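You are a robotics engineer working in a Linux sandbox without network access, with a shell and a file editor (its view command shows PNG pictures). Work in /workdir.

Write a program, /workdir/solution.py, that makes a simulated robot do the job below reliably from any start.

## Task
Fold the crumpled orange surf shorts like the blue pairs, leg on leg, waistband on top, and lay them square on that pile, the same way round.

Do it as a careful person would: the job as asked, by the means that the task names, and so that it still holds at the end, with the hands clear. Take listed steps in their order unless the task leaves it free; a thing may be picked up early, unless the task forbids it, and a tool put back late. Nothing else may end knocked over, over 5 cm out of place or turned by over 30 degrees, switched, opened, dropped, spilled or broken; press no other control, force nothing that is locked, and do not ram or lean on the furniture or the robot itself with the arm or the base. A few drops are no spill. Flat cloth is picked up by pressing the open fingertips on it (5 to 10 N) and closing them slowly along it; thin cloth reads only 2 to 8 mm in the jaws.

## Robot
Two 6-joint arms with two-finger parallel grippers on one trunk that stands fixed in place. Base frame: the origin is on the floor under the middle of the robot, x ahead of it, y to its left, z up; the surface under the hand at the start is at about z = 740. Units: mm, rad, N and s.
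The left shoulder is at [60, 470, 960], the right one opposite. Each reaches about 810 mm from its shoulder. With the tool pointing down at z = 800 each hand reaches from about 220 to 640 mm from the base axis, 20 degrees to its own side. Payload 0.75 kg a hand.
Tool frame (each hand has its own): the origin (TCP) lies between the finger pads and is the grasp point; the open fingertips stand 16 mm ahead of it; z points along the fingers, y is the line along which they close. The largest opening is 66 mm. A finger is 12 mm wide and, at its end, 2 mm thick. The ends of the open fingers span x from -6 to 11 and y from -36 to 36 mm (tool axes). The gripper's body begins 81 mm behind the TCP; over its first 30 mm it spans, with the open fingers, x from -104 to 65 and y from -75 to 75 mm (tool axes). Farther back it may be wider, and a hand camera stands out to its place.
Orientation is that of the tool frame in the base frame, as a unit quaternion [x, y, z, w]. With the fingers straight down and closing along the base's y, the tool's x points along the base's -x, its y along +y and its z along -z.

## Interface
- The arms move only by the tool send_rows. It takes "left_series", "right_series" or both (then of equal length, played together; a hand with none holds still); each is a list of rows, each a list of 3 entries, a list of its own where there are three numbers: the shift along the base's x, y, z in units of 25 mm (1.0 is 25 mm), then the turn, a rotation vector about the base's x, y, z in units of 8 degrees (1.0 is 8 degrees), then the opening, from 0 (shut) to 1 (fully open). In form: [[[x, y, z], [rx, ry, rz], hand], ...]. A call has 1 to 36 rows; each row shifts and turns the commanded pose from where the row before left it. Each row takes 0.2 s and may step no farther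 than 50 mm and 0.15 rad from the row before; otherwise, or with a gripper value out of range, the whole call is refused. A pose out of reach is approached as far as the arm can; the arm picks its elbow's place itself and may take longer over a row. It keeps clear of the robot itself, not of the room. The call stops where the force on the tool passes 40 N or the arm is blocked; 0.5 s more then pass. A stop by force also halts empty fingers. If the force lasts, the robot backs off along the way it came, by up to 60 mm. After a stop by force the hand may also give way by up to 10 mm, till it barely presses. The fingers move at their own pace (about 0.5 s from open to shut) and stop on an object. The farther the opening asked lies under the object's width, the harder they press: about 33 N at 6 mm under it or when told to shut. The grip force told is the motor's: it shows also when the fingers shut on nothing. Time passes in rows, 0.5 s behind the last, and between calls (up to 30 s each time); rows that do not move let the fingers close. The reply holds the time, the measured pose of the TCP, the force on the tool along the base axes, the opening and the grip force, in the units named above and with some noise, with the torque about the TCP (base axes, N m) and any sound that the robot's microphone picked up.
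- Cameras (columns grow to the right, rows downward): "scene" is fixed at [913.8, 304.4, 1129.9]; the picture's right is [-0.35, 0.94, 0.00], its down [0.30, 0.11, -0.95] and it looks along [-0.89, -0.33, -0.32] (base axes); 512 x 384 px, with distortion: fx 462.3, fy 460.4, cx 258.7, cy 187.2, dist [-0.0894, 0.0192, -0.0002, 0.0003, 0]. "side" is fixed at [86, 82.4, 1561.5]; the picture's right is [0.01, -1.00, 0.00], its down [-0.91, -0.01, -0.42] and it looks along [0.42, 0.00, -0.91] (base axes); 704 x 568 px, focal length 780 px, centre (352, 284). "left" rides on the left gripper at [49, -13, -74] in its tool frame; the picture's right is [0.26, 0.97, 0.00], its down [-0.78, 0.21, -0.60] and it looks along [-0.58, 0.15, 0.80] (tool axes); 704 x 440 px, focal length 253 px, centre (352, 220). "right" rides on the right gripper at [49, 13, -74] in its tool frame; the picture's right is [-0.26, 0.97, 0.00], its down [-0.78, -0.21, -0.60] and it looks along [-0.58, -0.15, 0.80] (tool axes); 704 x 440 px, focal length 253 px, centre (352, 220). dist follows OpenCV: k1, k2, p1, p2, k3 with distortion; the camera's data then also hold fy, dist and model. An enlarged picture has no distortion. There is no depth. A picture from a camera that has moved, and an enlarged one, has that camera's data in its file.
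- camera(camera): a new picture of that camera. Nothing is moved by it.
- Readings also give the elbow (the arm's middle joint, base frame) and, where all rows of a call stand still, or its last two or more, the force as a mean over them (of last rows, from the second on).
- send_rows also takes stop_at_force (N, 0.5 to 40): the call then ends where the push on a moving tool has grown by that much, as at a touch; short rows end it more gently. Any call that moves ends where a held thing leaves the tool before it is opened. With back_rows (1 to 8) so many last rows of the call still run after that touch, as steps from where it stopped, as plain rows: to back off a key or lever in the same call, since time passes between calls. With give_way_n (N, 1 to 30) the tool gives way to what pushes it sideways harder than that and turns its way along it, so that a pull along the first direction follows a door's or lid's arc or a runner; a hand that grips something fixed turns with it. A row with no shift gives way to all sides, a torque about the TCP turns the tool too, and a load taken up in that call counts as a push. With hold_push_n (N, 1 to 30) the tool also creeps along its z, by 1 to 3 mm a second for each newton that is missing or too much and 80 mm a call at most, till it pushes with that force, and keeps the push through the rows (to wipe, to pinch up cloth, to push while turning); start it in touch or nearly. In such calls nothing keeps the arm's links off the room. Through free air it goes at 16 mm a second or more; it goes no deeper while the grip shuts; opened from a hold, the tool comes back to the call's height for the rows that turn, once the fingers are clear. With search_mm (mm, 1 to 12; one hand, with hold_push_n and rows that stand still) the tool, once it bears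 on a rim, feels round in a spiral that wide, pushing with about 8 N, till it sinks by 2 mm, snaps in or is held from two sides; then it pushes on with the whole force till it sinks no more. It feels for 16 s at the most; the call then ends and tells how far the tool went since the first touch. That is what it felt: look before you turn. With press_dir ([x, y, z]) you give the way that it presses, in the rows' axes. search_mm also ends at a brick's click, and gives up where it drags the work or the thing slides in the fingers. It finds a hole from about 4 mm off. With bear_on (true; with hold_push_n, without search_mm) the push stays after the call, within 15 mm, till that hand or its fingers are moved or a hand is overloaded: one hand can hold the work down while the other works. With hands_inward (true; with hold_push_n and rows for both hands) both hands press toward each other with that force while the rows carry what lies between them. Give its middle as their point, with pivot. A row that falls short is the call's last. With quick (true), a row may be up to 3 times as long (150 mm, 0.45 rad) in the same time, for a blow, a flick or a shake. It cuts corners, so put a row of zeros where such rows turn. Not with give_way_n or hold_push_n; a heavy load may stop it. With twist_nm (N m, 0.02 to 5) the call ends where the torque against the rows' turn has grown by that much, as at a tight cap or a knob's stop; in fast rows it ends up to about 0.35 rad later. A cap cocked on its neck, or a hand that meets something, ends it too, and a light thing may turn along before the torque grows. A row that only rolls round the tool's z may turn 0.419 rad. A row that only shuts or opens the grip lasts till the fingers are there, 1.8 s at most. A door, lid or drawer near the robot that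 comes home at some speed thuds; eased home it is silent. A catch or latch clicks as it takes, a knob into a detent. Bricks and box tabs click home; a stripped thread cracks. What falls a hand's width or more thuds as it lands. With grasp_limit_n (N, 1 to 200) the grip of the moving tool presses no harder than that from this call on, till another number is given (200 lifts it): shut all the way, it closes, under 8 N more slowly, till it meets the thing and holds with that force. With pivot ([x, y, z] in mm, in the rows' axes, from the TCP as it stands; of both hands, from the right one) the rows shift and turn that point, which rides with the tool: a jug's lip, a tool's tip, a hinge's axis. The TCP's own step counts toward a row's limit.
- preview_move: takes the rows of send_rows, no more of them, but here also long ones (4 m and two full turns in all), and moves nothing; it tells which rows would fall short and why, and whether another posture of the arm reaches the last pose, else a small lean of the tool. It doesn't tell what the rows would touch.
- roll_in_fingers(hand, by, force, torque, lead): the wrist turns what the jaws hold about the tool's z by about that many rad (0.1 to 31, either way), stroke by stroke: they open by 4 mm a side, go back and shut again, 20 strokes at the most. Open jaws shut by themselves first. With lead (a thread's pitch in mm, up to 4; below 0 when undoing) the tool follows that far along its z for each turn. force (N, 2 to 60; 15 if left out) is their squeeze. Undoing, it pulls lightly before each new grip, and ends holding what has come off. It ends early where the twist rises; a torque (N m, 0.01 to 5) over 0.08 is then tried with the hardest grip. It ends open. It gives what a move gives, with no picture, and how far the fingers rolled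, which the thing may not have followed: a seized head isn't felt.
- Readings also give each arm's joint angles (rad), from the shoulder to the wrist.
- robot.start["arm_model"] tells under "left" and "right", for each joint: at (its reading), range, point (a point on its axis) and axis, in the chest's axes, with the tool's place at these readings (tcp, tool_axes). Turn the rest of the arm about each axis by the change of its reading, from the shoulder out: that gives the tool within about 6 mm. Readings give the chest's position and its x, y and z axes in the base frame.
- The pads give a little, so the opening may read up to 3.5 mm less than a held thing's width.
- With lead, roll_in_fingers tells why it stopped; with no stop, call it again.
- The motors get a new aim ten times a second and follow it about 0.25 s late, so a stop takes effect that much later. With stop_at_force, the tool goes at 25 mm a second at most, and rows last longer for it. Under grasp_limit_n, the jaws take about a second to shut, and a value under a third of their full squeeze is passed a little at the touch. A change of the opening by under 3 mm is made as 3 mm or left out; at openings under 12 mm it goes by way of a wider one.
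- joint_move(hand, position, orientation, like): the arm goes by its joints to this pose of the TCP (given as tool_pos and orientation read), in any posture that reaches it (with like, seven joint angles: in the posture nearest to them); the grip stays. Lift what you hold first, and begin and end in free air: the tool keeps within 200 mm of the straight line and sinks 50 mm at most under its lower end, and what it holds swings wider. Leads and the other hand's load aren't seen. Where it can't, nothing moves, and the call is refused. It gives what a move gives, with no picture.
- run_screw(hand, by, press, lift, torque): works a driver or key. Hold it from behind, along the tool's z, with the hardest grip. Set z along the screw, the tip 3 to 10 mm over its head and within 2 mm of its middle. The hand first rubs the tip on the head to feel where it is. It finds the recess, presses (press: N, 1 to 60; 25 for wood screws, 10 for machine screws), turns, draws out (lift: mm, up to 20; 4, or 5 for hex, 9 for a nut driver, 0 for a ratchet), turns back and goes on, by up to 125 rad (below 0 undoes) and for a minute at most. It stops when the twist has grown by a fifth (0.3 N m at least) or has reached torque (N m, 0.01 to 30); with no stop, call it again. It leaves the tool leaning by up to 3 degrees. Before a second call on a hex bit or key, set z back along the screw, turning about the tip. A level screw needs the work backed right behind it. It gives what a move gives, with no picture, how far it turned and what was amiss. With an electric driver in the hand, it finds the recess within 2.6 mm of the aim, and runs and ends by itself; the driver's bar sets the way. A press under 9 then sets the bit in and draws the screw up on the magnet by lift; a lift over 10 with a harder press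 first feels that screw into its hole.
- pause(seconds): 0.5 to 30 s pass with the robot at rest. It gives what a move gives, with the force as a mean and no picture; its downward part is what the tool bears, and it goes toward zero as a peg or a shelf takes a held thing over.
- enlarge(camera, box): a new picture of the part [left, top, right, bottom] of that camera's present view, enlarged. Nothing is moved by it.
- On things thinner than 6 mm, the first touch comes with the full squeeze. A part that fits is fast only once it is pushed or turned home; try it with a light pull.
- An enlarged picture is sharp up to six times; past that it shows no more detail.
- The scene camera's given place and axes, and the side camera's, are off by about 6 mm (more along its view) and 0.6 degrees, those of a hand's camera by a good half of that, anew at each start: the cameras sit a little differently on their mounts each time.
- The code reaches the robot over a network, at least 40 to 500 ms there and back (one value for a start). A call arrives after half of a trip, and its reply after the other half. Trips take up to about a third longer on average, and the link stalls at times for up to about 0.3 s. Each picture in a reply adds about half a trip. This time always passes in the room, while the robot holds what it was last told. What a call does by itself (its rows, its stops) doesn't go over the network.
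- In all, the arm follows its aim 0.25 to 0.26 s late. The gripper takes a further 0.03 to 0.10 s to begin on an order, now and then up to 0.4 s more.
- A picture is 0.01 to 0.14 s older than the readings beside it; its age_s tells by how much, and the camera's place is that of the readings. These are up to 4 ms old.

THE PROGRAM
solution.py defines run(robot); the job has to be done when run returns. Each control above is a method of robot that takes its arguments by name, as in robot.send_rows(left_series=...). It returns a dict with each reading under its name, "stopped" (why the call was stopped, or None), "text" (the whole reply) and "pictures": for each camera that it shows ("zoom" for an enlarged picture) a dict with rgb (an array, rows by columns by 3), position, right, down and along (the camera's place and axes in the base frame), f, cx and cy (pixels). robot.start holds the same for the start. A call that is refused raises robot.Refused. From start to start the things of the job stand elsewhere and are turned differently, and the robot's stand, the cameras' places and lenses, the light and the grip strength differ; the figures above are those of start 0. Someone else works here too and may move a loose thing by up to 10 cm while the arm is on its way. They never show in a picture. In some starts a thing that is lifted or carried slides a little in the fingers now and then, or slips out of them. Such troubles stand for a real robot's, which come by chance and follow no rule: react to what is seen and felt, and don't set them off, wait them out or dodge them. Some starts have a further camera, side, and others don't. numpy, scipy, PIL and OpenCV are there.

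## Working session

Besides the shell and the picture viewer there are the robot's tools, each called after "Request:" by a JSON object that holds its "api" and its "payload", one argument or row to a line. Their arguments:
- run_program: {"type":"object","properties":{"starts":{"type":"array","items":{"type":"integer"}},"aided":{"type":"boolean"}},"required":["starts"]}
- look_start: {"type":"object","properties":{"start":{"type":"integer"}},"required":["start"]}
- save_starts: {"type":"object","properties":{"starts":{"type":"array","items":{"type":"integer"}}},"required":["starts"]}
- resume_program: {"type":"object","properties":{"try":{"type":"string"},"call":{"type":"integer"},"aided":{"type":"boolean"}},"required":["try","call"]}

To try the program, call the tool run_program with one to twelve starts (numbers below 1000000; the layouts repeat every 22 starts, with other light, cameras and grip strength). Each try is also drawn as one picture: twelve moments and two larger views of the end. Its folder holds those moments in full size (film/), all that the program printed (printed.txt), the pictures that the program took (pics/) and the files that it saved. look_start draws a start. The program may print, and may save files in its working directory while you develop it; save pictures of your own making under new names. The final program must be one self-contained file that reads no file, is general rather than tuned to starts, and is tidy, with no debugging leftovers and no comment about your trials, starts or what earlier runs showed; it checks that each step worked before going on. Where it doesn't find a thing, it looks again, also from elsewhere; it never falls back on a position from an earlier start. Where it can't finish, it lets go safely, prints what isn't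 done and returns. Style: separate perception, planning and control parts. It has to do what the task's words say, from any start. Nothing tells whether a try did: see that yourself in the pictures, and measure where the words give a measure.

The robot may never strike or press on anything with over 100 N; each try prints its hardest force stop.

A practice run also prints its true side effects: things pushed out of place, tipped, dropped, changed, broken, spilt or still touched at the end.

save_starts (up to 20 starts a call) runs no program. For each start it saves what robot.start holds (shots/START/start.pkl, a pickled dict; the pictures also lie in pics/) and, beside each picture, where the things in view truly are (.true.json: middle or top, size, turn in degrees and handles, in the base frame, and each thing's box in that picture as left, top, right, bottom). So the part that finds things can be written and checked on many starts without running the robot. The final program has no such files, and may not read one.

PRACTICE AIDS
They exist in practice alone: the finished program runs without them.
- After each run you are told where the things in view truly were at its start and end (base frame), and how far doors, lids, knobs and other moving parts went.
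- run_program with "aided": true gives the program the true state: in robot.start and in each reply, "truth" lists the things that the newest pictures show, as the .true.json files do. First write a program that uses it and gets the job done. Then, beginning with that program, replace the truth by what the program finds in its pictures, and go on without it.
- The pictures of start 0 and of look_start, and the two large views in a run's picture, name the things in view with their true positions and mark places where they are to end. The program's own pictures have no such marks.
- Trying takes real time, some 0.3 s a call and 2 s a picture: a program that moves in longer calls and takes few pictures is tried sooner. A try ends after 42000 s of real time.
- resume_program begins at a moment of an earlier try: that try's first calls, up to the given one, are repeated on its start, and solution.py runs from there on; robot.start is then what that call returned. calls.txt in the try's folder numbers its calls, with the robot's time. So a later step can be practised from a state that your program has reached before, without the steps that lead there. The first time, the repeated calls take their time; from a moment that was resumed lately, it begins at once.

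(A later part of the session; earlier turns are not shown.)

```bash
cd /workdir && cat src/c_planning.py src/d_control.py
```

```text
# ------------------------------------------------------------------------------ planning

STRETCH = 586.0  # from the shoulder to the wrist, a little short of the arm's end
FULL_STRETCH = 594.0
LEAST_BEND = 10.0  # of the wrist; when it is straight, the forearm spins


@dataclass(frozen=True)
class Pose:
    """A hand's fingertips. At yaw 0 the fingers close along y. They lean from straight down
    by `out` away from the shoulder and by `across` to the left of that."""

    hand: str
    tip: np.ndarray
    yaw: float
    out: float = 0.0
    across: float = 0.0
    opening: float = 1.0

    @property
    def bearing(self):
        return angle_of(self.tip - SHOULDER[self.hand])

    @property
    def axes(self):
        lean = self.out * heading(self.bearing - 90) + self.across * heading(self.bearing)
        turn = Rotation.from_rotvec(np.radians(lean)) * Rotation.from_rotvec(np.radians(self.yaw * UP))
        return turn.as_matrix() * [-1, 1, -1]

    def but(self, **changes):
        return replace(self, **changes)

    def moved(self, shift, **changes):
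        return replace(self, tip=self.tip + shift, **changes)

    def leaning(self, toward, by):
        out, across, _ = by * heading(toward - self.bearing)
        return self.but(out=out, across=across)

    def pointing_at(self, point):
        way = point - self.tip
        return self.leaning(angle_of(way), np.degrees(np.arctan2(np.hypot(*way[:2]), -way[2])))

    def wrist(self, out):
        """How far out from the shoulder and how far above it the wrist is at that lean."""
        x, y, z = self.tip - SHOULDER[self.hand]
        lean = np.radians(np.hypot(out, self.across))
        per_degree = np.radians(1) * np.sinc(lean / np.pi) * WRIST
        r = np.hypot(np.hypot(x, y) - per_degree * out, per_degree * self.across)
        return r, z + WRIST * np.cos(lean)

    def stretch(self, out):
        """The wrist's distance from the shoulder; low down, the shoulder's stop adds to it."""
        r, z = self.wrist(out)
        return np.maximum(np.hypot(r, z), np.where(z < 60, np.hypot(r - 302.3, z - 46.8) + 296, 0))

    def in_reach(self, limit=STRETCH):
        """This pose, leaning out no more than the arm needs to get there."""
        if self.stretch(self.out) <= limit:
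            return self
        outs = np.arange(self.out, 125, 0.25)
        stretches = self.stretch(outs)
        return self.but(out=outs[np.argmax(stretches <= max(limit, stretches.min() + 2))])

    def reachable(self):
        pose = self.in_reach(FULL_STRETCH)
        r, z = pose.wrist(pose.out)
        forearm = np.degrees(np.arctan2(z, r) - np.arccos(min(np.hypot(r, z) / 606, 1)))
        return pose.stretch(pose.out) <= FULL_STRETCH and forearm + 90 - pose.out >= LEAST_BEND

    def level(self, roll=0.0):
        """This pose with both fingertips at one height, or the right one lower by `roll`. It
        leans along the pads to get there, and the yaw gives way to the reach."""
        off = wrap(2 * (self.yaw - self.bearing)) / 2
        for give in np.linspace(0, off, 12):
            for lean in range(0, 53, 2):
                yaw = self.yaw - give
                way = lean * heading(self.bearing + off - give) + roll * heading(yaw + 90)
                pose = self.but(yaw=yaw).leaning(angle_of(way), np.linalg.norm(way))
                if pose.stretch(pose.out) <= STRETCH:
                    return pose
        return pose

    def toward(self, other, share):
        names = ("tip", "yaw", "out", "across", "opening")
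        return self.but(**{name: (1 - share) * getattr(self, name) + share * getattr(other, name)
                           for name in names})


def pose_from_reading(reading, last):
    """The pose that the hand reads; the yaw's count of turns and the opening are from `last`."""
    axes = Rotation.from_quat(reading[last.hand + "_orientation"]).as_matrix()
    tip = np.array(reading[last.hand + "_tool_pos"]) + TIP * axes[:, 2]
    pose = last.but(tip=tip, yaw=0.0).pointing_at(tip + axes[:, 2])
    x, y, _ = pose.axes.T @ axes[:, 0]
    return pose.but(yaw=wrap(-np.degrees(np.arctan2(y, x)), last.yaw))


def row_between(start, end):
    a, b = start.axes, end.axes
    shift = end.tip - start.tip - TIP * (b[:, 2] - a[:, 2])
    turn = np.degrees(Rotation.from_matrix(b @ a.T).as_rotvec())
    return [(shift / 25).tolist(), (turn / 8).tolist(), float(np.clip(end.opening, 0, 1))]


def steps_between(starts, ends, count, pace):
    """At least `count` steps for each hand, none longer than `pace` plain rows."""
    while True:
        steps = {hand: [] for hand in starts}
        longest = 0.0
        for hand, last in starts.items():
            limit = max(STRETCH, last.stretch(last.out), ends[hand].stretch(ends[hand].out)) + 0.01
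            for i in range(1, count + 1):
                pose = starts[hand].toward(ends[hand], i / count).in_reach(limit)
                row = row_between(last, pose)
                longest = max(longest, np.linalg.norm(row[0]) / 1.98, np.linalg.norm(row[1]) / 1.06)
                steps[hand].append((pose, row))
                last = pose
        if longest <= pace:
            return steps
        count = max(count + 1, int(count * longest / pace))


@dataclass
class Grasp:
    """Where the fingers start to close, the way in to there, and how the hand shifts as they
    close. `correct` makes a better grasp from a close view, or None if it shows no cloth."""

    pose: Pose
    way_in: np.ndarray
    rake: np.ndarray = field(default_factory=lambda: np.zeros(3))
    correct: Callable = None

    def hover(self, height):
        return self.pose.moved(-self.way_in / abs(self.way_in[2]) * height).in_reach()

    def closing(self, share, rise=0.0):
        return self.pose.moved(self.rake * share + rise * UP, opening=self.pose.opening * (1 - share))


def slanted(pose):
    """A way in along the fingers and a little sideways, which keeps the cloth in view."""
    return pose.axes[:, 2] + 0.3 * pose.axes[:, 0] - 0.3 * UP


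# Where the hands look from: the first pose, and others for a second look.
TABLE_VIEWS = [Pose(LEFT, np.array(tip, float), yaw).pointing_at(np.array(spot, float))
               for tip, yaw, spot in (((250, 400, 1200), -25, (290, 60, 760)),
                                      ((280, 300, 1220), 0, (340, 200, 760)),
                                      ((280, 200, 1200), -25, (330, -100, 760)))]
PILE_PLACES = [np.array([295.0, y, 764]) for y in (-220, -100, -340)]
ASIDE = {LEFT: Pose(LEFT, np.array([330.0, 400, 960]), 0),
         RIGHT: Pose(RIGHT, np.array([330.0, -620, 1000]), 0)}


def sighting(hand, spot, yaw, distance, behind):
    """The pose from which the spot shows that far ahead of the fingertips and that far behind
    them, on the camera's side. The hand leans no more than it must."""
    pose = Pose(hand, spot, yaw)
    for out in range(60):
        pose = pose.but(out=out)
        pose = pose.but(tip=spot - pose.axes @ [behind, 0, distance])
        if pose.stretch(out) <= STRETCH:
            break
    return pose


def pile_view(near):
    """From high up, for a pile with that near left corner."""
    tip = offset(near, 0, -95, -158, 1200)
    return Pose(RIGHT, tip, 15).pointing_at(offset(near, 0, 25, -118, 760))


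def watch_pose(pile):
    """The camera looks along the pile's left edge, so that heights hardly shift what it sees."""
    return Pose(LEFT, pile.place(-40, -50, 1080), 45, 54, 26)


def plan_draw_nearer(heap):
    """Where to press on the heap and how to shift it for the right hand; None if it reaches."""
    if flat_distance(heap.hems, SHOULDER[RIGHT]) < 622:
        return None
    x = np.clip(heap.hems[0], 300, 325)
    y = SHOULDER[RIGHT][1] + np.sqrt(560 ** 2 - (x - SHOULDER[RIGHT][0]) ** 2)
    press = Pose(LEFT, offset(heap.hems, heap.turn, 132, 14, 737), 90)
    return press, np.array([x, y, heap.hems[2]]) - heap.hems


def spatula(corner_, turn, depth, z, opening=1.0):
    """The left hand, tipped over, with its lower fingertip that deep under the band's corner."""
    lean = np.radians(55)
    to_middle = 33 * opening * (np.cos(lean) * heading(turn - 90) + np.sin(lean) * UP)
    tip = offset(corner_, turn, 5, -depth, z) + to_middle
    return Pose(LEFT, tip, turn, opening=opening).leaning(turn - 90, 55)


def hems_grasp(tips, turn, z):
    """Both inner hems between the fingers. Where the hand has to lean over to get there, its
    lower finger rakes them toward the other one."""
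    pose = Pose(RIGHT, offset(tips, turn, 24, 2, z), turn + 15)
    level, rake = pose.level(), np.zeros(3)
    if np.hypot(level.out, level.across) <= 26 and abs(level.yaw - pose.yaw) < 1:
        pose = level.moved(max(0, 54 * level.axes[:, 2] @ heading(turn) - 5) * heading(turn))
    else:
        pose = pose.in_reach()
        slope = abs(pose.axes[2, 1])
        rake = 14 * min(1, slope / 0.3) * heading(turn + 105) - 31 * slope * UP
        pose = pose.but(out=pose.moved(rake).in_reach().out).moved((33 * slope + 1) * UP)

    def correct(view):
        seen = HEM_TIPS.close_up(view, tips, turn)
        return None if seen is None else hems_grasp(seen, turn, z)

    return Grasp(pose, slanted(pose), rake, correct)


# Leg on leg, the shorts lie this far from the pile's left edge (measured at the waistband):
# clear of it, or where the right hand could not reach their hip so, with the hems on the pile.
GAP_CLEAR, GAP_ON_PILE, GAP_FOR_HIP = 470.0, 335.0, 385.0
SPAN = 392.0  # from the hand at the waistband to the one at the hems
SPAN_END = 392.0


def lies_clear(pile):
    return pile.near[1] + GAP_CLEAR + 0.9 * (pile.near[0] - 297) < 263


def hands_along(pile, span, out=250, z=1150, yaw=-90, aside=20):
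    """The hands that carry the waistband and the hems, that far out from where they lay them."""
    x = min(pile.near[0] + 15 + out, 705)
    y = pile.near[1] - 18 + (GAP_CLEAR + aside if lies_clear(pile) else GAP_ON_PILE)
    return (Pose(LEFT, np.array([x, y, z]), yaw, opening=0).leaning(-90, 45),
            Pose(RIGHT, np.array([x, y - span, z + 25]), 85, opening=0))


def plan_leg_on_leg(pile):
    """Out, and down toward the robot, which draws the hanging shorts flat."""
    return [(rows, *hands_along(pile, *place)) for rows, *place in (
        (3, SPAN, 385, 1085), (3, SPAN, 350, 1000), (8, SPAN, 85, 815, -70, 10),
        (4, SPAN_END, 0, 760, -45, 0))]


def plan_wipe(half, pile):
    """Where the left hand holds the shorts down, and where the right one's stroke starts and
    ends. The stroke stays on one side of the pile's edge."""
    step = half.place(0, 190, 0)[1] - pile.place(190, 0, 0)[1]
    course, down, length, z = half.turn - 60, 360, 85, 730
    if step < 435:
        down, z = max(down, step + 38), z + 32
    else:
        length = min(length, (step - 25 - down) / np.cos(np.radians(30)))
    start = Pose(RIGHT, half.place(down, 195, z), course + 180).level()
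    pin = Pose(LEFT, half.place(150, 95, 722), 90).level()
    return pin, start, start.moved(length * heading(course)).level()


FOLD_AT = 258.0  # the fold across the hips: how far down from the waistband,
HIP_AT = 279.0  # and how far from the band's outer end the right hand takes it
HIP_INSET = 46.0


def fold_grasp(edge):
    """The leg-on-leg fold at that point, one finger on the table beside it."""
    pose = Pose(LEFT, offset(edge, 0, 12, 0, 731), 90, opening=0.7).level()

    def correct(view):
        seen = edge_point(view, edge, 180)
        return None if seen is None else fold_grasp(seen)

    return Grasp(pose, slanted(pose), 10 * heading(pose.yaw - 90), correct)


def hip_grasp(edge, band_end, z):
    """Both legs just inside the side seam, which runs through about that point."""
    def along_seam(point):
        short = HIP_AT - flat_distance(point - [HIP_INSET, 0, 0], band_end)
        return point + short * heading(-78)

    edge = along_seam(along_seam(edge))
    pose = Pose(RIGHT, offset(edge, 0, -HIP_INSET, 0, z), 0).level()

    def correct(view):
        seen = edge_point(view, edge, 0)
        return None if seen is None else hip_grasp(seen, band_end, z)

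    return Grasp(pose, pose.axes[:, 2] - 0.3 * UP, correct=correct)


SLANT = 42.0  # the left arm reaches the pile's near corner only, so the shorts land turned


LOW, DRIFT = 1.0, 0.0


def hands_across(fold, span, turn, low):
    """The hands that carry the fold across the hips; the right one is lower by `low`."""
    while not Pose(LEFT, fold, 0).reachable():
        fold = fold + [0, 2, 0]
    hip = offset(fold, turn, 25 - low, -span, fold[2] - low * (LOW if turn != 90 else 1))
    return (Pose(LEFT, fold, turn, opening=0),
            Pose(RIGHT, hip, turn - 90, opening=0).leaning(turn, 25 - low))


def plan_hang(fold, span, pile):
    top = np.array([pile.near[0] + 45, fold[1] + 40, 1065])
    return [(3, *hands_across(offset(fold, 0, 10, 15, 900), span, 90, 25)),
            (5, *hands_across(top, span, 90, 25))]


def plan_lay(span, pile):
    """The legs touch down first; drawn toward the robot, the waistband comes to lie on them."""
    turn = pile.turn + SLANT
    return [(rows, *hands_across(offset(pile.place(66, -8, z), turn, back, -DRIFT * min(1, back / 150), z), span, turn, low))
            for rows, back, z, low in ((10, 255, 1075, 25), (3, 245, 985, 25), (6, 120, 900, 15),
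                                       (4, 45, 850, 5), (3, 0, 822, 0))]


# The folded shorts follow the corner that they are towed by as a trailer follows its hitch.
TRAILER_LENGTH = 236.0
TRAILER_SKEW = 10.5  # from the direction of their far left corner to that of the axle
GRIP_ALONG = 30.0  # from their near edge to the grip,
END_ALONG = 238.0  # and from the grip to their far edge
MARGIN = 7.0  # they are a little narrower than the pile
TOW_HEIGHT = 805.0


@dataclass(frozen=True)
class Packet:
    """The folded shorts in tow: the grip, how far it is from their left edge, and their turn."""

    grip: np.ndarray
    width: float
    turn: float

    @property
    def diagonal(self):
        return np.degrees(np.arctan2(self.width, END_ALONG))

    @property
    def end(self):
        return offset(self.grip, self.turn, END_ALONG, self.width, PACKET_END.z)

    def bend(self, goal):
        """The angle between a tow toward the goal and a straight one."""
        return wrap(self.turn + self.diagonal + TRAILER_SKEW - angle_of(self.grip - goal))

    def towed(self, goal):
        bend = self.bend(goal)
        decay = np.exp(-flat_distance(self.grip, goal) / TRAILER_LENGTH)
        left = 2 * np.degrees(np.arctan(np.tan(np.radians(bend / 2)) * decay))
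        return Packet(goal, self.width, self.turn + left - bend)

    def with_end(self, end, pile):
        """Turned to where its far left corner was seen. Across the pile the camera measures
        better than along it, so that alone counts once the shorts are nearly square."""
        across = pile.measure(self.grip)[1] - pile.measure(end)[1]
        by_side = np.degrees(np.arcsin(np.clip(across / np.hypot(self.width, END_ALONG), -1, 1)))
        by_both = angle_of(end - self.grip) - pile.turn
        share = np.clip((65 - max(by_side, by_both)) / 10, 0, 1)
        return replace(self, turn=pile.turn + share * by_side + (1 - share) * by_both - self.diagonal)

    def lies_on(self, pile):
        along, across = pile.measure(self.grip) - [GRIP_ALONG, MARGIN + self.width]
        return abs(along) < 7 and abs(across) < 11 and abs(pile.measure(self.end)[1] - MARGIN) < 10

    def hand(self, pile, lead):
        lean = np.clip((pile.measure(self.grip)[0] - 60) / 6, 0, 30)
        return Pose(RIGHT, self.grip + lead, self.turn - 90, opening=0).leaning(self.turn, lean).in_reach()


def plan_tow(packet, pile):
    """Three way points that bring the packet square onto the pile, and never push it."""
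    goal = pile.place(GRIP_ALONG, MARGIN + packet.width, TOW_HEIGHT)

    def way_points(values):
        return [at_height(point, TOW_HEIGHT) for point in values.reshape(3, 2)]

    def costs(values):
        state, terms = packet, []
        for point in way_points(values):
            step = point - state.grip
            pushing = max(0, abs(state.bend(point)) - 88) * min(1, np.linalg.norm(step) / 10)
            terms += [pushing / 3, *step[:2] / 70]
            state = state.towed(point)
        miss = pile.measure(state.grip) - pile.measure(goal)
        return terms + [miss[0] / 3, miss[1] / 6, (pile.measure(state.end)[1] - MARGIN) / 5]

    straight = np.linspace(packet.grip, goal, 4)[1:, :2].ravel()
    return way_points(least_squares(costs, straight, diff_step=1e-3).x)


def along_path(points, length):
    """Points about 20 mm apart on the first so many millimetres of that path."""
    marks = np.cumsum([0] + [flat_distance(a, b) for a, b in zip(points, points[1:])])
    stops = np.linspace(0, length, int(length / 20) + 2)[1:]
    return np.array([np.interp(stops, marks, values) for values in np.transpose(points)]).T


def path_length(points):
    return sum(flat_distance(a, b) for a, b in zip(points, points[1:]))


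# ------------------------------------------------------------------------------- control


class Arms:
    """Moves the hands through poses and keeps track of where they are commanded to be."""

    def __init__(self, robot):
        self.robot = robot
        self.reading = robot.start
        self.aim = {hand: pose_from_reading(robot.start, Pose(hand, UP, 0.0)) for hand in HANDS}
        self.mount = {hand: np.zeros(3) for hand in HANDS}
        self.table_edge = -np.inf

    def opening(self, hand):
        return self.reading[hand + "_opening"]

    def tip(self, hand):
        return pose_from_reading(self.reading, self.aim[hand]).tip

    def picture(self, hand):
        return self.robot.camera(camera=hand)["pictures"][hand]

    def look(self, hand, turn=np.eye(3)):
        return View(self.picture(hand), self.mount[hand], turn, self.table_edge)

    def move(self, *legs, quick=False, **options):
        """Each leg is a least number of rows and the poses at its end. False if it was stopped."""
        legs = list(legs)
        for _ in range(len(legs) + 2):
            steps, owners = self._plan(legs, 2 if quick else 1)
            ended = self._play(steps, quick=quick, **options)
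            if ended is None:
                return True
            stop = self.reading["stopped"]
            if stop and "left the tool" not in stop:
                return False
            legs = legs[owners[ended] + (not stop):]
            if not legs:
                return True
        return False

    def _plan(self, legs, pace):
        now = {pose.hand: self.aim[pose.hand] for leg in legs for pose in leg[1:]}
        steps, owners = {hand: [] for hand in now}, []
        for number, (count, *poses) in enumerate(legs):
            ends = {**now, **{pose.hand: pose.in_reach(FULL_STRETCH) for pose in poses}}
            for hand, more in steps_between(now, ends, count, pace).items():
                steps[hand] += more
            owners += [number] * len(more)
            now = {hand: steps[hand][-1][0] for hand in now}
        return steps, owners

    def _play(self, steps, **options):
        """Sends the steps; returns the one at which the robot ended early, or None."""
        for first in range(0, len(next(iter(steps.values()))), 36):
            part = {hand: some[first:first + 36] for hand, some in steps.items()}
            series = {hand + "_series": [row for _, row in some] for hand, some in part.items()}
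            self.reading = self.robot.send_rows(**series, **options)
            notes = [str(note) for name, note in self.reading.items()
                     if note and (name == "stopped" or "out of reach" in name)]
            if notes:
                number = re.search(r"row (\d+)", " ".join(notes))
                row = min([int(number.group(1)) if number else 1] + [len(s) for s in part.values()]) - 1
                for hand, some in part.items():
                    self.aim[hand] = pose_from_reading(self.reading, some[row][0])
                return first + row
            self.aim.update({hand: some[-1][0] for hand, some in part.items()})
        return None

    def lowest(self, hand):
        """The height of the lower fingertip, as read."""
        pose = pose_from_reading(self.reading, self.aim[hand])
        return pose.tip[2] - self.opening(hand) / 2 * abs(pose.axes[2, 1])

    def feel_table(self, pose):
        """Steps down from the pose till the hand stays behind; the height that it reads there."""
        self.move((3, pose))
        heights = [self.lowest(pose.hand)]
        for step in range(1, 10):
            self.move((1, pose.moved(-7 * step * UP)))
            heights.append(self.lowest(pose.hand))
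            if heights[-2] - heights[-1] < 3 and heights[-1] < TABLE + 20:
                return (heights[-2] + heights[-1]) / 2
        return None

    def creep(self, poses, lag=np.zeros(3)):
        """Through the poses and exactly to the last; returns how far the aim has to lead."""
        for pose in poses[:-1]:
            self.move((2, pose.moved(lag)))
            lag = lag + np.clip(pose.tip - self.tip(pose.hand), -7, 7)
        for _ in range(8):
            self.move((2, poses[-1].moved(lag)))
            error = poses[-1].tip - self.tip(poses[-1].hand)
            off = np.abs(error) > [2.2, 3, 1.6]
            if not off.any():
                break
            lag = lag + off * np.sign(error) * np.clip(np.abs(error), 3, 8)
        return lag

    def home_in(self, hand, mark, guess, turn, height=130, yaw=0):
        """Goes over a landmark and looks, until it is seen where it was expected. If it is not
        there, the hand looks from higher up."""
        def look_from(distance, behind):
            self.move((1, sighting(hand, at_height(guess, mark.z), yaw, distance, behind)), quick=True)
            return self.look(hand)

        for _ in range(5):
            seen = mark.close_up(look_from(height, 25), guess, turn)
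            if seen is not None and flat_distance(seen, guess) < 20:
                return seen
            guess = mark.overall(look_from(330, -60), guess, turn) if seen is None else seen
            if guess is None:
                break
        return None

    def close_in(self, grasps, heights=(95, 42)):
        """Comes down to the grasps in stages and corrects them by what the hands' cameras see."""
        safe = [g.hover(heights[0] + 50) for g in grasps]
        self.move((1, *safe), (1, *[g.hover(heights[0]) for g in grasps]), quick=True)
        stage = 0
        for _ in range(5):
            better = [g.correct(self.look(g.pose.hand)) for g in grasps]
            if any(g is None for g in better):
                return None
            change = max(flat_distance(a.pose.tip, b.pose.tip) for a, b in zip(grasps, better))
            grasps = better
            if stage == 1 and change < 12:
                return grasps
            stage = 0 if change > 50 else 1
            self.move((1, *[g.hover(heights[stage] + 45) for g in grasps]),
                      (2, *[g.hover(heights[stage]) for g in grasps]))
        return None

    def levelled(self, grasp):
        """Rocks the open fingertips on the cloth; the grasp with which both bear alike."""
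        pose, rolls, torques = grasp.pose, np.linspace(7, -7, 5), []
        self.move((2, replace(grasp, pose=pose.level(rolls[0])).hover(12)))
        for roll in rolls:
            self.move((2, pose.level(roll)))
            torques.append(self.reading[pose.hand + "_ft_torque"] @ heading(pose.yaw))
        roll = np.interp((torques[0] + torques[-1]) / 2, np.maximum.accumulate(torques), rolls)
        grasp = replace(grasp, pose=pose.level(roll if torques[-1] - torques[0] > 0.2 else 0))
        self.move((2, grasp.hover(35)))
        return grasp

    def pinch(self, grasps):
        """From a hover: down, and slowly shut. What the arms trail by is made up for."""
        grasps = [replace(g, pose=g.pose.moved(np.clip(
            self.aim[g.pose.hand].tip - self.tip(g.pose.hand), -8, 8) * [1, 1, 0])) for g in grasps]
        shutting = [(min(1, i / 6), 2 * (i % 2)) for i in range(1, 10)] + [(1, 5)]
        return self.move((2, *[g.hover(12) for g in grasps]), (2, *[g.pose for g in grasps]),
                         *[(1, *[g.closing(*stage) for g in grasps]) for stage in shutting])

    def draw(self, press, shift):
        """Presses the open fingertips on the cloth and slides it over the table."""
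        start, end = press.level(), press.moved(shift).level()
        self.move((1, start.moved(120 * UP)), quick=True)
        self.move((2, start.moved(50 * UP)), (4, start), (int(np.linalg.norm(shift) / 18) + 1, end),
                  (1, end.moved(4 * UP)), (3, end.moved(90 * UP)))

    def wipe(self, pin, start, end):
        """One hand holds the cloth down while the other strokes it."""
        onward = heading(angle_of(end.tip - start.tip))
        self.move((1, pin.moved(120 * UP), start.moved(110 * UP)), quick=True)
        self.move((2, pin.moved(50 * UP), start.moved(55 * UP)), (3, pin, start), (7, end),
                  (1, end.moved(8 * onward + 12 * UP)),
                  (2, pin.moved(12 * UP), end.moved(15 * onward + 70 * UP)), (2, pin.moved(90 * UP)))

    def holds(self, hand, least=1.2):
        return self.aim[hand].opening < 0.1 and self.opening(hand) > least

    def let_go(self, height=TABLE + 25):
        """Lowers what the hands hold to that height, opens them and takes them clear."""
        held = [pose for hand, pose in self.aim.items() if self.holds(hand)]
        low = [pose.but(tip=at_height(pose.tip, min(pose.tip[2], height))) for pose in held]
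        if low:
            self.move((4, *low), (3, *[pose.but(opening=0.7) for pose in low]))
        clear = [pose.but(tip=at_height(pose.tip, max(pose.tip[2], height + 100)), opening=1)
                 for pose in self.aim.values()]
        self.move((3, *clear))
```

```bash
cd /workdir && cat src/e_job.py; cat exp/v1.py; cat mk3.py
```

```text
# ------------------------------------------------------------------------------- the job


def need(found, what):
    if found is None:
        raise Failed(what)
    return found


class Job:
    """The steps in their order, and what is known of the pile and of the cameras."""

    def __init__(self, robot):
        self.arms = Arms(robot)
        self.start_pictures = robot.start["pictures"]
        self.pile = None
        self.camera_turn = {}

    def do(self):
        self.survey()
        self.take_heap()
        half = self.lay_leg_on_leg()
        span = self.take_across(half)
        packet = self.lay_on_pile(span)
        self.tow(packet)
        self.check()

    def survey(self):
        """Finds the pile; its corners also tell how the cameras are turned at their far views."""
        arms = self.arms
        arms.move((1, TABLE_VIEWS[0], pile_view(PILE_PLACES[0])), quick=True)
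        for hand in HANDS:
            arms.mount[hand] = mount_shift(hand, [arms.picture(hand), self.start_pictures[hand]])
        for place in PILE_PLACES:
            arms.move((1, pile_view(place)), quick=True)
            rough = find_pile(arms.look(RIGHT), place + [139, -158, 0])
            if rough is not None:
                break
        rough = need(rough, "the blue pile was not found")
        self.pile = pile = Pile(self.pile_corner(PILE_NEAR, rough.near),
                                self.pile_corner(PILE_FAR, rough.far),
                                self.pile_corner(PILE_HIP, rough.hip, yaw=-90))
        arms.table_edge = pile.near[0] - 42
        for poses in ([pile_view(pile.near)], [watch_pose(pile), ASIDE[RIGHT]]):
            arms.move((1, *poses), quick=True)
            view = arms.look(poses[0].hand)
            seen = need(find_pile(view, pile.place(139, 120, 0)), "the blue pile was lost from view")
            self.camera_turn[poses[0].hand] = view.turn_onto([seen.near, seen.far], [pile.near, pile.far])

    def pile_corner(self, mark, guess, yaw=0, heights=(130, 55)):
        for height in heights:
            guess = need(self.arms.home_in(RIGHT, mark, guess, 0, height, yaw),
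                         "a corner of the blue pile was not found")
        return guess

    def locate_heap(self):
        """The crumpled shorts, drawn to where both hands reach them."""
        arms = self.arms
        for attempt in range(6):
            arms.move((1, TABLE_VIEWS[attempt // 2]), quick=True)
            rough = find_heap(arms.look(LEFT), np.array([450.0, 110, 0]))
            hems = None if rough is None else arms.home_in(LEFT, HEM_TIPS, rough.hems, rough.turn)
            if hems is None:
                continue
            waist = arms.home_in(LEFT, WAIST_TIP, rough.waist + hems - rough.hems, rough.turn)
            if waist is None or not 200 < flat_distance(waist, hems) < 285:
                continue
            heap = Heap(waist, hems)
            nearer = plan_draw_nearer(heap)
            if nearer is None:
                return heap
            arms.draw(*nearer)
        raise Failed("the orange shorts were not found within reach")

    def take_heap(self):
        """The left hand gets the middle of the waistband and the right one both inner hems."""
        arms = self.arms
        for _ in range(3):
            heap = self.locate_heap()
            grasps = arms.close_in([hems_grasp(heap.hems, heap.turn, 733)])
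            if grasps and self.take_waist(heap) and self.take_hems(heap, grasps):
                return
            arms.let_go(TABLE + 45)
            arms.move((1, ASIDE[RIGHT]), quick=True)
        raise Failed("the waistband and the hems could not be grasped")

    def take_waist(self, heap):
        """Slides a finger under the corner where the waistband is doubled over, and shuts."""
        arms, turn = self.arms, heap.turn
        corner_ = offset(heap.waist, turn, 3, -19, TABLE + BAND_HEIGHT)

        def at(depth, z, opening=1.0):
            return spatula(corner_, turn, depth, z, opening)

        def seen_in(view, z, reach):
            seen = find_band_corner(view, at_height(corner_, z), turn, reach)
            return at_height(corner_, z) if seen is None else seen

        arms.move((1, at(-45, 835)), quick=True)
        arms.move((3, at(-32, 782)))
        view = arms.look(LEFT)
        corner_ = find_band_corner(view, corner_, turn, 35)
        table = None if corner_ is None else arms.feel_table(at(-32, 757))
        if table is None:
            return False
        corner_, z = seen_in(view, table + BAND_HEIGHT, 25), table + 24.5
        lead = arms.creep([at(-30, z - 14), at(-24, z - 7), at(-18, z - 3), at(-12, z)])
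        corner_ = seen_in(arms.look(LEFT), corner_[2], 15)
        lead = arms.creep([at(-6, z)], lead)
        for depth in (19, 28):
            way = [(2, at(depth / 2, z)), (2, at(depth, z + 1)), (1, at(depth, z + 1)),
                   (2, at(depth, z + 7, 0.4)), (2, at(depth, z + 13, 0)), (1, at(depth, z + 14, 0))]
            arms.move(*[(rows, pose.moved(lead)) for rows, pose in way])
            if arms.holds(LEFT, 3.0 if depth == 19 else 1.5):
                return True
            z -= 4
            arms.move((2, at(depth, z + 2).moved(lead)), (3, at(-8, z - 2).moved(lead)))
        return False

    def take_hems(self, heap, grasps):
        """One hem alone reads thinner than two; then the fingers try again, pressing deeper."""
        arms = self.arms
        for z in (727, 723, None):
            arms.pinch(grasps)
            if arms.holds(RIGHT, 2.3) or z is None:
                break
            arms.move((3, grasps[0].closing(0, 5)), (2, grasps[0].hover(42)))
            grasps = arms.close_in([hems_grasp(offset(heap.hems, heap.turn, 8, 5, 751), heap.turn, z)])
            if not grasps:
                break
        return arms.holds(RIGHT, 2.3)

    def lay_leg_on_leg(self):
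        arms = self.arms
        arms.move((4, arms.aim[LEFT].moved(90 * UP), arms.aim[RIGHT].moved(110 * UP)),
                  (1, *hands_along(self.pile, SPAN)))
        if not (arms.holds(LEFT) and arms.holds(RIGHT) and arms.move(*plan_leg_on_leg(self.pile))):
            raise Failed("the shorts slipped or caught while they were laid leg on leg")
        left, right = arms.aim[LEFT].but(opening=0.35), arms.aim[RIGHT].but(opening=0.6)
        arms.move((1, left.moved(4 * UP), right.moved(2 * UP)),
                  (2, left.moved([0, 25, 15]), right.moved(8 * UP)),
                  (2, left.moved([0, 60, 80]), right.moved(90 * UP)))
        fold_end = arms.home_in(LEFT, FOLD_END, left.tip + [-25, 25, 0], 0, 85)
        return Half.expected_at(need(fold_end, "the shorts do not lie leg on leg"))

    def locate_half(self, guess):
        """The corners of the shorts as they lie leg on leg; the pile is checked on as well."""
        arms, pile = self.arms, self.pile
        self.pile = pile.moved(self.pile_corner(PILE_HIP, pile.hip, -90, [55]) - pile.hip)
        arms.move((1, arms.aim[RIGHT].moved(70 * UP)), quick=True)
        hems = HEM_END if lies_clear(pile) else replace(HEM_END, z=780)
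        corners = [arms.home_in(hand, mark, point, guess.turn, 85) for hand, mark, point in (
            (RIGHT, hems, guess.hem_end), (LEFT, BAND_END, guess.band_end), (LEFT, FOLD_END, guess.fold_end))]
        return Half(*[need(point, "the shorts do not lie leg on leg") for point in corners[::-1]])

    def smooth(self, half):
        """Wipes the legs till they reach their full length, and draws the hip clear of the pile."""
        for _ in range(3):
            self.arms.wipe(*plan_wipe(half, self.pile))
            short = np.array([0, self.pile.near[1] + GAP_FOR_HIP - half.fold_end[1], 0])
            if short[1] > 22 and not lies_clear(self.pile):
                self.arms.draw(Pose(LEFT, half.place(55, 135, 729), 90 + half.turn), short + [0, 20, 0])
                half = half.moved(short)
            seen = self.locate_half(half)
            half = seen if seen.in_shape else Half.expected_at(seen.fold_end)
            if seen.in_shape and seen.side > 466:
                break
        return need(seen if seen.in_shape else None, "the shorts do not lie smoothly leg on leg")

    def take_across(self, half):
        """Both hands get the line across the hips; returns how far apart they hold it."""
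        arms = self.arms
        for attempt in range(3):
            half = self.smooth(half)
            hip = half.band_end + 0.61 * (half.hem_end - half.band_end) + [12, 0, 0]
            grasps = arms.close_in([fold_grasp(half.place(FOLD_AT, 0, 750)),
                                    hip_grasp(at_height(hip, 750), half.band_end, 718 - 3 * attempt)])
            if grasps and arms.pinch([grasps[0], arms.levelled(grasps[1])]) and arms.holds(RIGHT, 4.8):
                left, right = arms.aim[LEFT], arms.aim[RIGHT]
                slack = 18 * heading(angle_of(left.tip - right.tip))
                arms.move((2, left.moved(22 * UP), right.moved(slack + 28 * UP)),
                          (4, left.moved(110 * UP), right.moved(slack + 120 * UP)))
                if arms.holds(LEFT) and arms.holds(RIGHT, 5.4 if attempt < 2 else 4.4):
                    return flat_distance(left.tip, right.tip + slack)
                half = half.moved(np.array([0, -25, 0]))
            arms.let_go()
        raise Failed("the shorts lie leg on leg, but could not be taken across the hips")

    def lay_on_pile(self, span):
        arms, pile = self.arms, self.pile
        for legs in (plan_hang(arms.aim[LEFT].tip, span, pile), plan_lay(span, pile)):
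            if not (arms.move(*legs) and arms.holds(LEFT) and arms.holds(RIGHT)):
                raise Failed("the shorts slipped or caught on the way to the pile")
        left = arms.aim[LEFT].but(out=0, opening=0.35)
        arms.move((2, left.moved([0, 3, 0])), (2, left.moved([-25, 40, 25])), (2, left.moved([-45, 125, 90])))
        arms.move((1, watch_pose(pile)), quick=True)
        return Packet(self.tow_grip(), span + 5, pile.turn + SLANT + 8)

    def tow_grip(self):
        return at_height(self.arms.tip(RIGHT) - self.pile.hip_error, TOW_HEIGHT)

    def tow(self, packet):
        """In ever shorter stretches, each planned from where the far left corner is seen."""
        arms, pile = self.arms, self.pile
        for stretch in range(7):
            path = [packet.grip] + plan_tow(packet, pile)
            length = path_length(path)
            if length < 7 or packet.lies_on(pile):
                break
            if length > 600 - 70 * stretch:
                raise Failed("the folded shorts do not follow the hand onto the pile")
            lead, legs = (arms.aim[RIGHT].tip - packet.grip) * [1, 1, 0], []
            for point in along_path(path, length if length < 45 else length / 2):
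                packet = packet.towed(point)
                legs.append((1, packet.hand(pile, lead)))
            if not (arms.move(*legs) and arms.holds(RIGHT)):
                raise Failed("the folded shorts slipped or caught before they were square on the pile")
            packet = replace(packet, grip=self.tow_grip())
            end = find_packet_end(arms.look(LEFT, self.camera_turn[LEFT]), packet.end, packet.turn, pile)
            if end is not None:
                packet = packet.with_end(end, pile)
        down = arms.aim[RIGHT].moved(-13 * UP)
        arms.move((2, down), (2, down.moved([-6, 0, 2], opening=0.45)), (3, down.moved([-12, 0, 70], opening=0.45)))

    def check(self):
        self.arms.move((1, pile_view(self.pile.near), ASIDE[LEFT]), quick=True)
        over = need(overhang(self.arms.look(RIGHT, self.camera_turn[RIGHT]), self.pile),
                    "the shorts are not on the pile")
        off = [f"{edge} edge by {by:.0f} mm" for edge, by in over.items() if not -25 <= by <= 15]
        if off:
            raise Failed("the shorts lie folded on the pile, but off its " + ", ".join(off))


def run(robot):
    job = Job(robot)
    try:
        job.do()
    except (Failed, robot.Refused) as trouble:
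        job.arms.let_go(TOW_HEIGHT)
        print("Not done:", trouble)
    else:
        print("The shorts lie folded on the pile.")

def variant_values(k):
    return dict(LOW=[1, -0.4][k % 2], DRIFT=[0, 35][k // 2 % 2], SPAN_END=[392, 408][(k + k // 2 + k // 4) % 2])
def EXTRA(G):
    def wide(j, half):
        if DBG.get('wide', 0) < 1:
            DBG['wide'] = DBG.get('wide', 0) + 1; m = half.fold_end + [130, -230, 0]; a = j.arms
            a.move((1, Pose(RIGHT, np.array([m[0] - 230, m[1] - 40, 1200]), 15).pointing_at(m + [-140, 0, 0])), quick=True); a.picture(RIGHT)
    hook(Job, 'locate_half', before=wide)
    def span(*a, **k):
        a = DBG['job'].arms
        if a.aim[RIGHT].tip[2] > 1160 and a.aim[RIGHT].opening == 0 and a.aim[LEFT].opening == 0:
            P_('%.0f>%.0f F%.0f %.1f' % (flat_distance(a.aim[LEFT].tip, a.aim[RIGHT].tip), flat_distance(a.tip(LEFT), a.tip(RIGHT)), a.reading['right_force'][1] - a.reading['left_force'][1], a.opening(RIGHT)))
        if DBG.get('lev'):
            P_('%.0f:%.2f/%.0f' % (np.degrees(Rotation.from_quat(a.reading['right_orientation']).as_matrix()[2, 1]), a.reading['right_ft_torque'][0], a.reading['right_force'][2]))
    hook(Arms, 'move', span)
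    hook(Arms, 'levelled', lambda r, *a: (DBG.update(lev=0), P_('roll %.1f' % np.degrees(r.pose.axes[2, 1]))), lambda *a: DBG.update(lev=1))
"""mk3.py variants.py starts...: builds solution.py with the logging wrapper; mk3.py alone: the plain program"""
import sys,pickle,glob
src=''.join(open(f).read() for f in sorted(glob.glob('src/[a-e]_*.py')))
if sys.argv[1:]:
    src+=open('exp/dbg2.py').read()+open(sys.argv[1]).read()
    keys=[pickle.load(open(f'shots/{i}/start.pkl','rb')) for i in sys.argv[2:]]
    src+=f"KEYS={[k['left_tool_pos']+k['right_tool_pos']+list(map(float,k['pictures']['scene']['position'])) for k in keys]}\ndef variant(robot): s=robot.start; return int(np.argmin(np.linalg.norm(np.array(KEYS)-(s['left_tool_pos']+s['right_tool_pos']+list(s['pictures']['scene']['position'])),axis=1))) if KEYS else 0\n"
open('solution.py','w').write(src)
```

```bash
cd /workdir && cat exp/dbg2.py; cat tmp/towp.py; cat tmp/towd.py; cat geo2.py; cat pk.py; cat wt.py
```

```text
import json, os, traceback
np.set_printoptions(suppress=True, precision=0, linewidth=200)
DBG = {}
I = lambda v: 'None' if v is None else ' '.join('%.0f' % x for x in np.ravel(v))
P_ = lambda *a: print(*a, end='; ')
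class SPY:
    def __init__(s, robot):
        s.r = robot; s.start = robot.start; s.Refused = robot.Refused; s.f = open('log.jsonl', 'w'); s.tr = s.blue = s.pending = None; s.n = 0; s.arms = None; DBG['spy'] = s; s.log('start', robot.start)
    def log(s, tag, r):
        for t in r.get('truth', []):
            if t['name'].startswith('orange'): s.tr = t
            if 'blue' in t['name'] and t['centre'][2] > 758:
                if s.blue and flat_distance(s.blue['centre'], t['centre']) + abs(s.blue['yaw'] - t['yaw']) > 3: P_('PILE MOVED', s.n, I(np.subtract(t['centre'], s.blue['centre'])[:2]))
                s.blue = t
        d = {k: v for k, v in r.items() if k not in ('pictures', 'text', 'arm_model')}; d['tag'] = tag; d['call'] = s.n; s.n += 1
        if s.arms: d['aim'] = {h: [*p.tip, p.yaw, p.out, p.across, p.opening] for h, p in s.arms.aim.items()}
        s.f.write(json.dumps(d, default=lambda o: o.tolist()) + '\n'); s.f.flush(); return r
    def flush(s):
        if s.pending: r, s.pending = s.pending, None; s.log('move', r)
    def send_rows(s, **k):
        s.flush(); r = s.r.send_rows(**k); odd = [f'{a[:24]} {str(b)[:60]}' for a, b in r.items() if a.startswith('stopped in') or 'out of reach' in a]
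        if odd: P_(f'!{s.n} t={r["time"]}', *odd)
        s.pending = r; return r
    def camera(s, camera): s.flush(); return s.log('cam ' + camera, s.r.camera(camera=camera))
def hook(owner, name, after=None, before=None):
    old = owner[name] if isinstance(owner, dict) else getattr(owner, name)
    def new(*a, **k):
        if before: before(*a, **k)
        r = old(*a, **k)
        if after: after(r, *a, **k)
        return r
    owner.__setitem__(name, new) if isinstance(owner, dict) else setattr(owner, name, new)
def true_pile():
    b = DBG['spy'].blue
    if not b: return DBG['job'].pile
    c = np.array(b['centre'], float); t = b['yaw'] + 90; n = c - 139 * heading(t) + 158.5 * heading(t + 90); return Pile(n, n + 278 * heading(t), n + 280 * heading(t - 90))
def GRIP(tag):
    a = DBG['job'].arms; P_(tag, *['%.1f/%.0f' % (a.opening(h), a.reading[h + '_grip_force']) for h in HANDS if a.opening(h) < 30])
def on_survey(r, j):
    p = true_pile(); P_('pile', I(p.near[:2]), 'err', ', '.join(I((getattr(j.pile, n) - getattr(p, n))[:2]) for n in ('near', 'far', 'hip')))
def on_half(h, *a):
    if not isinstance(h, Half): return
    t = DBG['spy'].tr; m = lambda p: I(((np.array(p) - h.fold_end) @ axes_at(h.turn).T)[::-1] * [-1, 1])
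    print('\n half t%.0f turn %.0f x %.0f gap %.0f' % (DBG['job'].arms.reading['time'], h.turn, h.fold_end[0], h.fold_end[1] - DBG['job'].pile.near[1]), 'W', m(h.band_end), 'O', m(h.hem_end), 'side %.0f' % h.side, end=' ')
    if t: c = np.array(t['own_corners']); P_('| err N', I((h.fold_end - t['neck'])[:2]), 'W', I((h.band_end - c[2:].mean(0))[:2]), 'O', m(c[0]), ',', m(c[1]), 'dW %.0f' % flat_distance(c[2], c[3]), 'top %.0f' % t['top_z'])
def on_plan(path, packet, pile):
    t = DBG['spy'].tr; s = packet
    for q in path: s = s.towed(q)
    P_('h', I(pile.measure(packet.grip)), 'th %.0f' % (packet.turn - pile.turn), 'N', I(pile.measure(DBG['end']) if DBG.get('end') is not None else None), '/', I(true_pile().measure(np.array(t['neck']))) if t else '', 'L%.0f' % path_length([packet.grip] + path))
def on_check(r, view, pile):
    t = DBG['spy'].tr; print('\n over', None if r is None else I(list(r.values())), end=' ')
    if t:
        p = true_pile(); m = p.measure(np.array(t['corners'] + t['own_corners'] + [t['neck']])); true = [-m[:, 0].min(), m[:, 0].max() - 278, -m[:, 1].min(), m[:, 1].max() - 317]
        P_('true', I(true), 'OK' if all(-25 <= x <= 15 for x in true) else 'off', '| box', ', '.join(I(q) for q in m[:4]), '|', ', '.join(n + ' ' + I(q) for n, q in zip(['O', 'O', 'W', 'W', 'N'], m[4:])), 'top %.0f' % t['top_z'], 't', DBG['job'].arms.reading['time'])
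def at_hang(*a):
    pass
real_run = run
def run(robot):
    spy = SPY(robot); G = globals(); k = variant(spy); values = variant_values(k); G.update(values); P_('variant', k, *values.values())
    def made(r, j, robot): DBG['job'] = j; spy.arms = j.arms
    if not G.get('HOOKED'):
        G['HOOKED'] = True
        hook(Job, '__init__', lambda r, j, robot: (DBG.update(job=j), setattr(DBG['spy'], 'arms', j.arms))); hook(Arms, '_play', lambda *a, **k: DBG['spy'].flush())
        hook(Job, 'survey', on_survey); hook(Job, 'locate_half', on_half); hook(G, 'plan_tow', on_plan); hook(G, 'overhang', on_check)
        hook(G, 'find_packet_end', lambda r, *a: DBG.update(end=r)); hook(Arms, 'draw', lambda r, a, p, s: P_('draw', I(s[:2]))); hook(Arms, 'let_go', before=lambda *a: GRIP('LET GO'))
        hook(Job, 'take_waist', lambda r, *a: GRIP('waist %s' % r)); hook(Arms, 'pinch', lambda r, a, g: GRIP('pinch lean %.0f' % np.hypot(g[-1].pose.out, g[-1].pose.across)))
        hook(Job, 'take_across', lambda r, *a: GRIP('span %.0f' % r)); hook(Job, 'lay_on_pile', lambda *a: (GRIP('laid'), print()))
        hook(G, 'plan_wipe', lambda r, h, p: P_('wipe z', I(r[1].tip[2])))
        EXTRA(G)
    DBG.pop('end', None); DBG.pop('wide', None)
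    try: real_run(spy)
    except Exception: print(traceback.format_exc()[-600:])
import sys; sys.path.insert(0,'.'); sys.path.insert(0,'tmp')
from tools import *
from edge import mod
import pickle
M=mod('src'); D=pickle.load(open('tmp/tow.pkl','rb')); I=lambda v:' '.join('%4.0f'%x for x in np.ravel(v)); ims=[];labs=[]
for R,d in D.items():
    if R.endswith('037_start6'): continue
    pile=M.Pile(**d['pile']); print(R); g=d['rows'][0]['g']; turn=50; 
    for i,r in enumerate(d['rows']):
        if not r['f']: continue
        v=M.View(load(r['f']),d['m'],d['turn'],pile.near[0]-42); q=r['q']; m=pile.measure(q)
        K=q[np.argmin(m[:,0]+.3*m[:,1]*(m[:,0]<60)+(m[:,1]>200)*500)]; turn=M.angle_of(r['neck']-K)
        e=M.find_packet_end(v,r['neck'],turn,pile)
        rim=M.rim_near(v,M.orange,M.at_height(K,785),75); k=None if rim is None else M.corner(rim,turn+90,turn+180)
        r['K'],r['N'],r['Kt']=k,e,K
        F=M.axes_at(turn)*[[1],[-1]]
        if k is not None and e is not None: print('  g',I(pile.measure(r['g'])),'K',I(pile.measure(k)),'N',I(pile.measure(e)),'| err K',I(F@(k-K)),'N',I(F@(e-r['neck'])),'| turn %3.0f %3.0f'%(turn-pile.turn,M.angle_of(e-k)-pile.turn),'len %.0f'%M.flat_distance(k,e),'grip',I(F@(r['g']-k)))
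        else: print('  none',k is None,e is None)
pickle.dump(D,open('tmp/tow2.pkl','wb'))
import sys; sys.path.insert(0,'.'); sys.path.insert(0,'tmp')
from tools import *
from edge import mod
import re,pickle
from scipy.spatial.transform import Rotation as Rot
M=mod('src')
def tip(d,h): return np.array(d[h+'_tool_pos'])+16*Rot.from_quat(d[h+'_orientation']).as_matrix()[:,2]
I=lambda v:' '.join('%4.0f'%x for x in np.ravel(v))
D={}
for R in sorted(sum([glob.glob(g) for g in sys.argv[1:]],[])):
    txt=open(R+'/printed.txt').read()
    if ' over ' not in txt: continue
    L=[json.loads(l) for l in open(R+'/log.jsonl')]
    b=[x for d in L for x in d.get('truth',[]) if 'blue' in x['name'] and x['centre'][2]>758][0]
    c=np.array(b['centre'],float); t=b['yaw']+90; n=c-139*M.heading(t)+158.5*M.heading(t+90); pile=M.Pile(n,M.at_height(n+278*M.heading(t),770),n+280*M.heading(t-90))
    A=sorted(glob.glob(R+'/pics/*left.png')); pos=lambda f:np.array(json.load(open(f[:-4]+'.json'))['position'])
    F=[f for f in A if pos(f)[1]<-20 and pos(f)[2]>1050 and pos(f)[0]<260]
    m=M.mount_shift('left',[load(A[1]),load(A[0])]); v=M.View(load(F[0]),m,edge=n[0]-42); s=M.find_pile(v,pile.place(139,120,0)); turn=v.turn_onto([s.near,s.far],[pile.near,pile.far])
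    k0=max(k for k,d in enumerate(L) if 'aim' in d and d['aim']['left'][6]==0); rows=[]; t=None; pics={}
    for f in F[1:]:
        p=load(f); pics[tuple(np.round(p['position'],1))+(f,)]=p
    F=F[1:]; i=0; Cc=tip(L[k0],'left')
    for k in range(k0+1,len(L)):
        d=L[k]; o=[x for x in d.get('truth',[]) if x['name'].startswith('orange')]
        if 'right_tool_pos' in d: g=tip(d,'right')
        if d['aim']['right'][6]>0 or not o: continue
        if d['tag']=='cam left' or not rows:
            t=o[0]; rows.append(dict(g=g,q=np.array(t['corners']),neck=np.array(t['neck']),own=np.array(t['own_corners']),f=F[i] if d['tag']=='cam left' else None)); i+=d['tag']=='cam left'
    t=[x for d in L for x in d.get('truth',[]) if x['name'].startswith('orange')][-1]
    D[R]=dict(pile=pile.__dict__,m=m,turn=turn,rows=rows,C=Cc,final=t)
    print(R,'C',I(pile.measure(Cc)))
    for r in rows: print('   g',I(pile.measure(r['g'])),'|',', '.join(I(x) for x in pile.measure(r['q'])),'| N',I(pile.measure(r['neck'])))
pickle.dump(D,open('tmp/tow.pkl','wb'))
"""geo2.py globs: cross pinch geometry and the packet's shape"""
import sys
from tools import *
import os
from scipy.spatial.transform import Rotation as Rot
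def tip(d,h): return np.array(d[h+'_tool_pos'])+16*Rot.from_quat(d[h+'_orientation']).as_matrix()[:,2]
I=lambda v:' '.join('%4.0f'%x for x in np.ravel(v))
for R in sorted(sum([glob.glob(g) for g in sys.argv[1:]],[])):
    L=[json.loads(l) for l in open(R+'/log.jsonl')]; t=None
    for d in L:
        o=[x for x in d.get('truth',[]) if x['name'].startswith('orange')]; t=o[0] if o else t; d['t']=t
    L=[d for d in L if 'aim' in d and 'right_opening' in d]
    ks=[k for k,d in enumerate(L) if k and d['aim']['right'][6]==0 and L[k-1]['aim']['right'][6]==1 and L[k-1]['aim']['left'][6]>.5]
    for k in ks:
        a,b,c=L[k-1],L[k],L[k+1] if L[k+1]['aim']['right'][2]>800 else L[k+2]
        N=lambda d:np.array(d['t']['neck'])[:2]; W=lambda d:np.array(d['t']['own_corners'])[2:,:2].mean(0); O=lambda d:np.array(d['t']['own_corners'])[:2,:2]
        n=np.linalg.norm; C=tip(b,'left')[:2]; H=tip(b,'right')[:2]
        s=f"{R[5:]:12s} aimH {I(b['aim']['right'][:2])} slide {I(H-b['aim']['right'][:2])} slideC {I(C-b['aim']['left'][:2])} dW {I(W(b)-W(a))} dN {I(N(b)-N(a))} dO {I((O(b)-O(a)).mean(0))} | pre CN {n(b['aim']['left'][:2]-N(a)):.0f} HW {n(b['aim']['right'][:2]-W(a)):.0f} post CN {n(C-N(b)):.0f} HW {n(H-W(b)):.0f} CH {n(C-H):.0f} up CN {n(tip(c,'left')-c['t']['neck']):.0f} HW {n(tip(c,'right')-np.mean(c['t']['own_corners'][2:],0)):.0f} o {c['right_opening']}"
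        if k==ks[-1] and L[-1]['t']['top_z']>805 and L[-1]['t']['lies_open']<.36:
            q=np.array(L[-1]['t']['corners'])[:,:2]; e=L[-1]; nl=q[np.argmin(q@[1,-1])]; nr=q[np.argmin(q@[1,1])]; u=N(e)-nl; u/=n(u); F=np.array([u,[u[1],-u[0]]])
            s+=f"\n      packet: N {I(F@(N(e)-nl))} hip {I(F@(nr-nl))} W {I(F@(W(e)-nl))} LH {(F@(W(e)-nr))[0]:.0f} O {I((O(e)-nl)@F.T)} | O rel. H-N:"
            for d in L[k+3:]:
                if d['aim']['right'][6]==0 and d['aim']['right'][2]<830 and d['aim']['left'][6]>0 and d.get('truth'):
                    h=tip(d,'right')[:2]; v=N(d)-h; l=n(v); v/=l; s+=f" [{l:.0f} {I(np.array([v,[v[1],-v[0]]])@(O(d).mean(0)-h))}]".replace('  ',' ')
        print(s)
"""pk.py RUN cols starts: the views from over the pile after the lay, rectified"""
import sys
from tools import *
ims=[];labs=[]
for s in sys.argv[3:]:
    s,*sel=s.split(':'); R=f'runs/{sys.argv[1]}_start{s}'
    F=[f for f in sorted(glob.glob(R+'/pics/*right.png')) if json.load(open(f[:-4]+'.json'))['position'][2]>1150 and int(f[-13:-10])>25]
    for f in ([F[int(i)] for i in sel[0].split(',')] if sel else F):
        ims.append(rect(load(f),785,(210,650),(-640,-130),1.3)); labs.append(s+' '+f[-13:-10])
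mont(ims,'tmp/a2.png',int(sys.argv[2]),ims[0].shape[1],labs)
"""wt.py RUN cols starts: the left camera's watch views"""
import sys
from tools import *
ims=[];labs=[]
for s in sys.argv[3:]:
    s,*sel=s.split(':'); R=f'runs/{sys.argv[1]}_start{s}'; A=sorted(glob.glob(R+'/pics/*left.png')); pos=lambda f:np.array(json.load(open(f[:-4]+'.json'))['position'])
    F=[f for f in A if pos(f)[1]<-20 and pos(f)[2]>1050]
    for f in ([F[int(i)] for i in sel[0].split(',')] if sel else F):
        ims.append(cv2.imread(f)); labs.append(s+' '+f[-13:-9]+str(pos(f).round()))
mont(ims,'tmp/a1.png',int(sys.argv[2]),1600//int(sys.argv[2]),labs)
```

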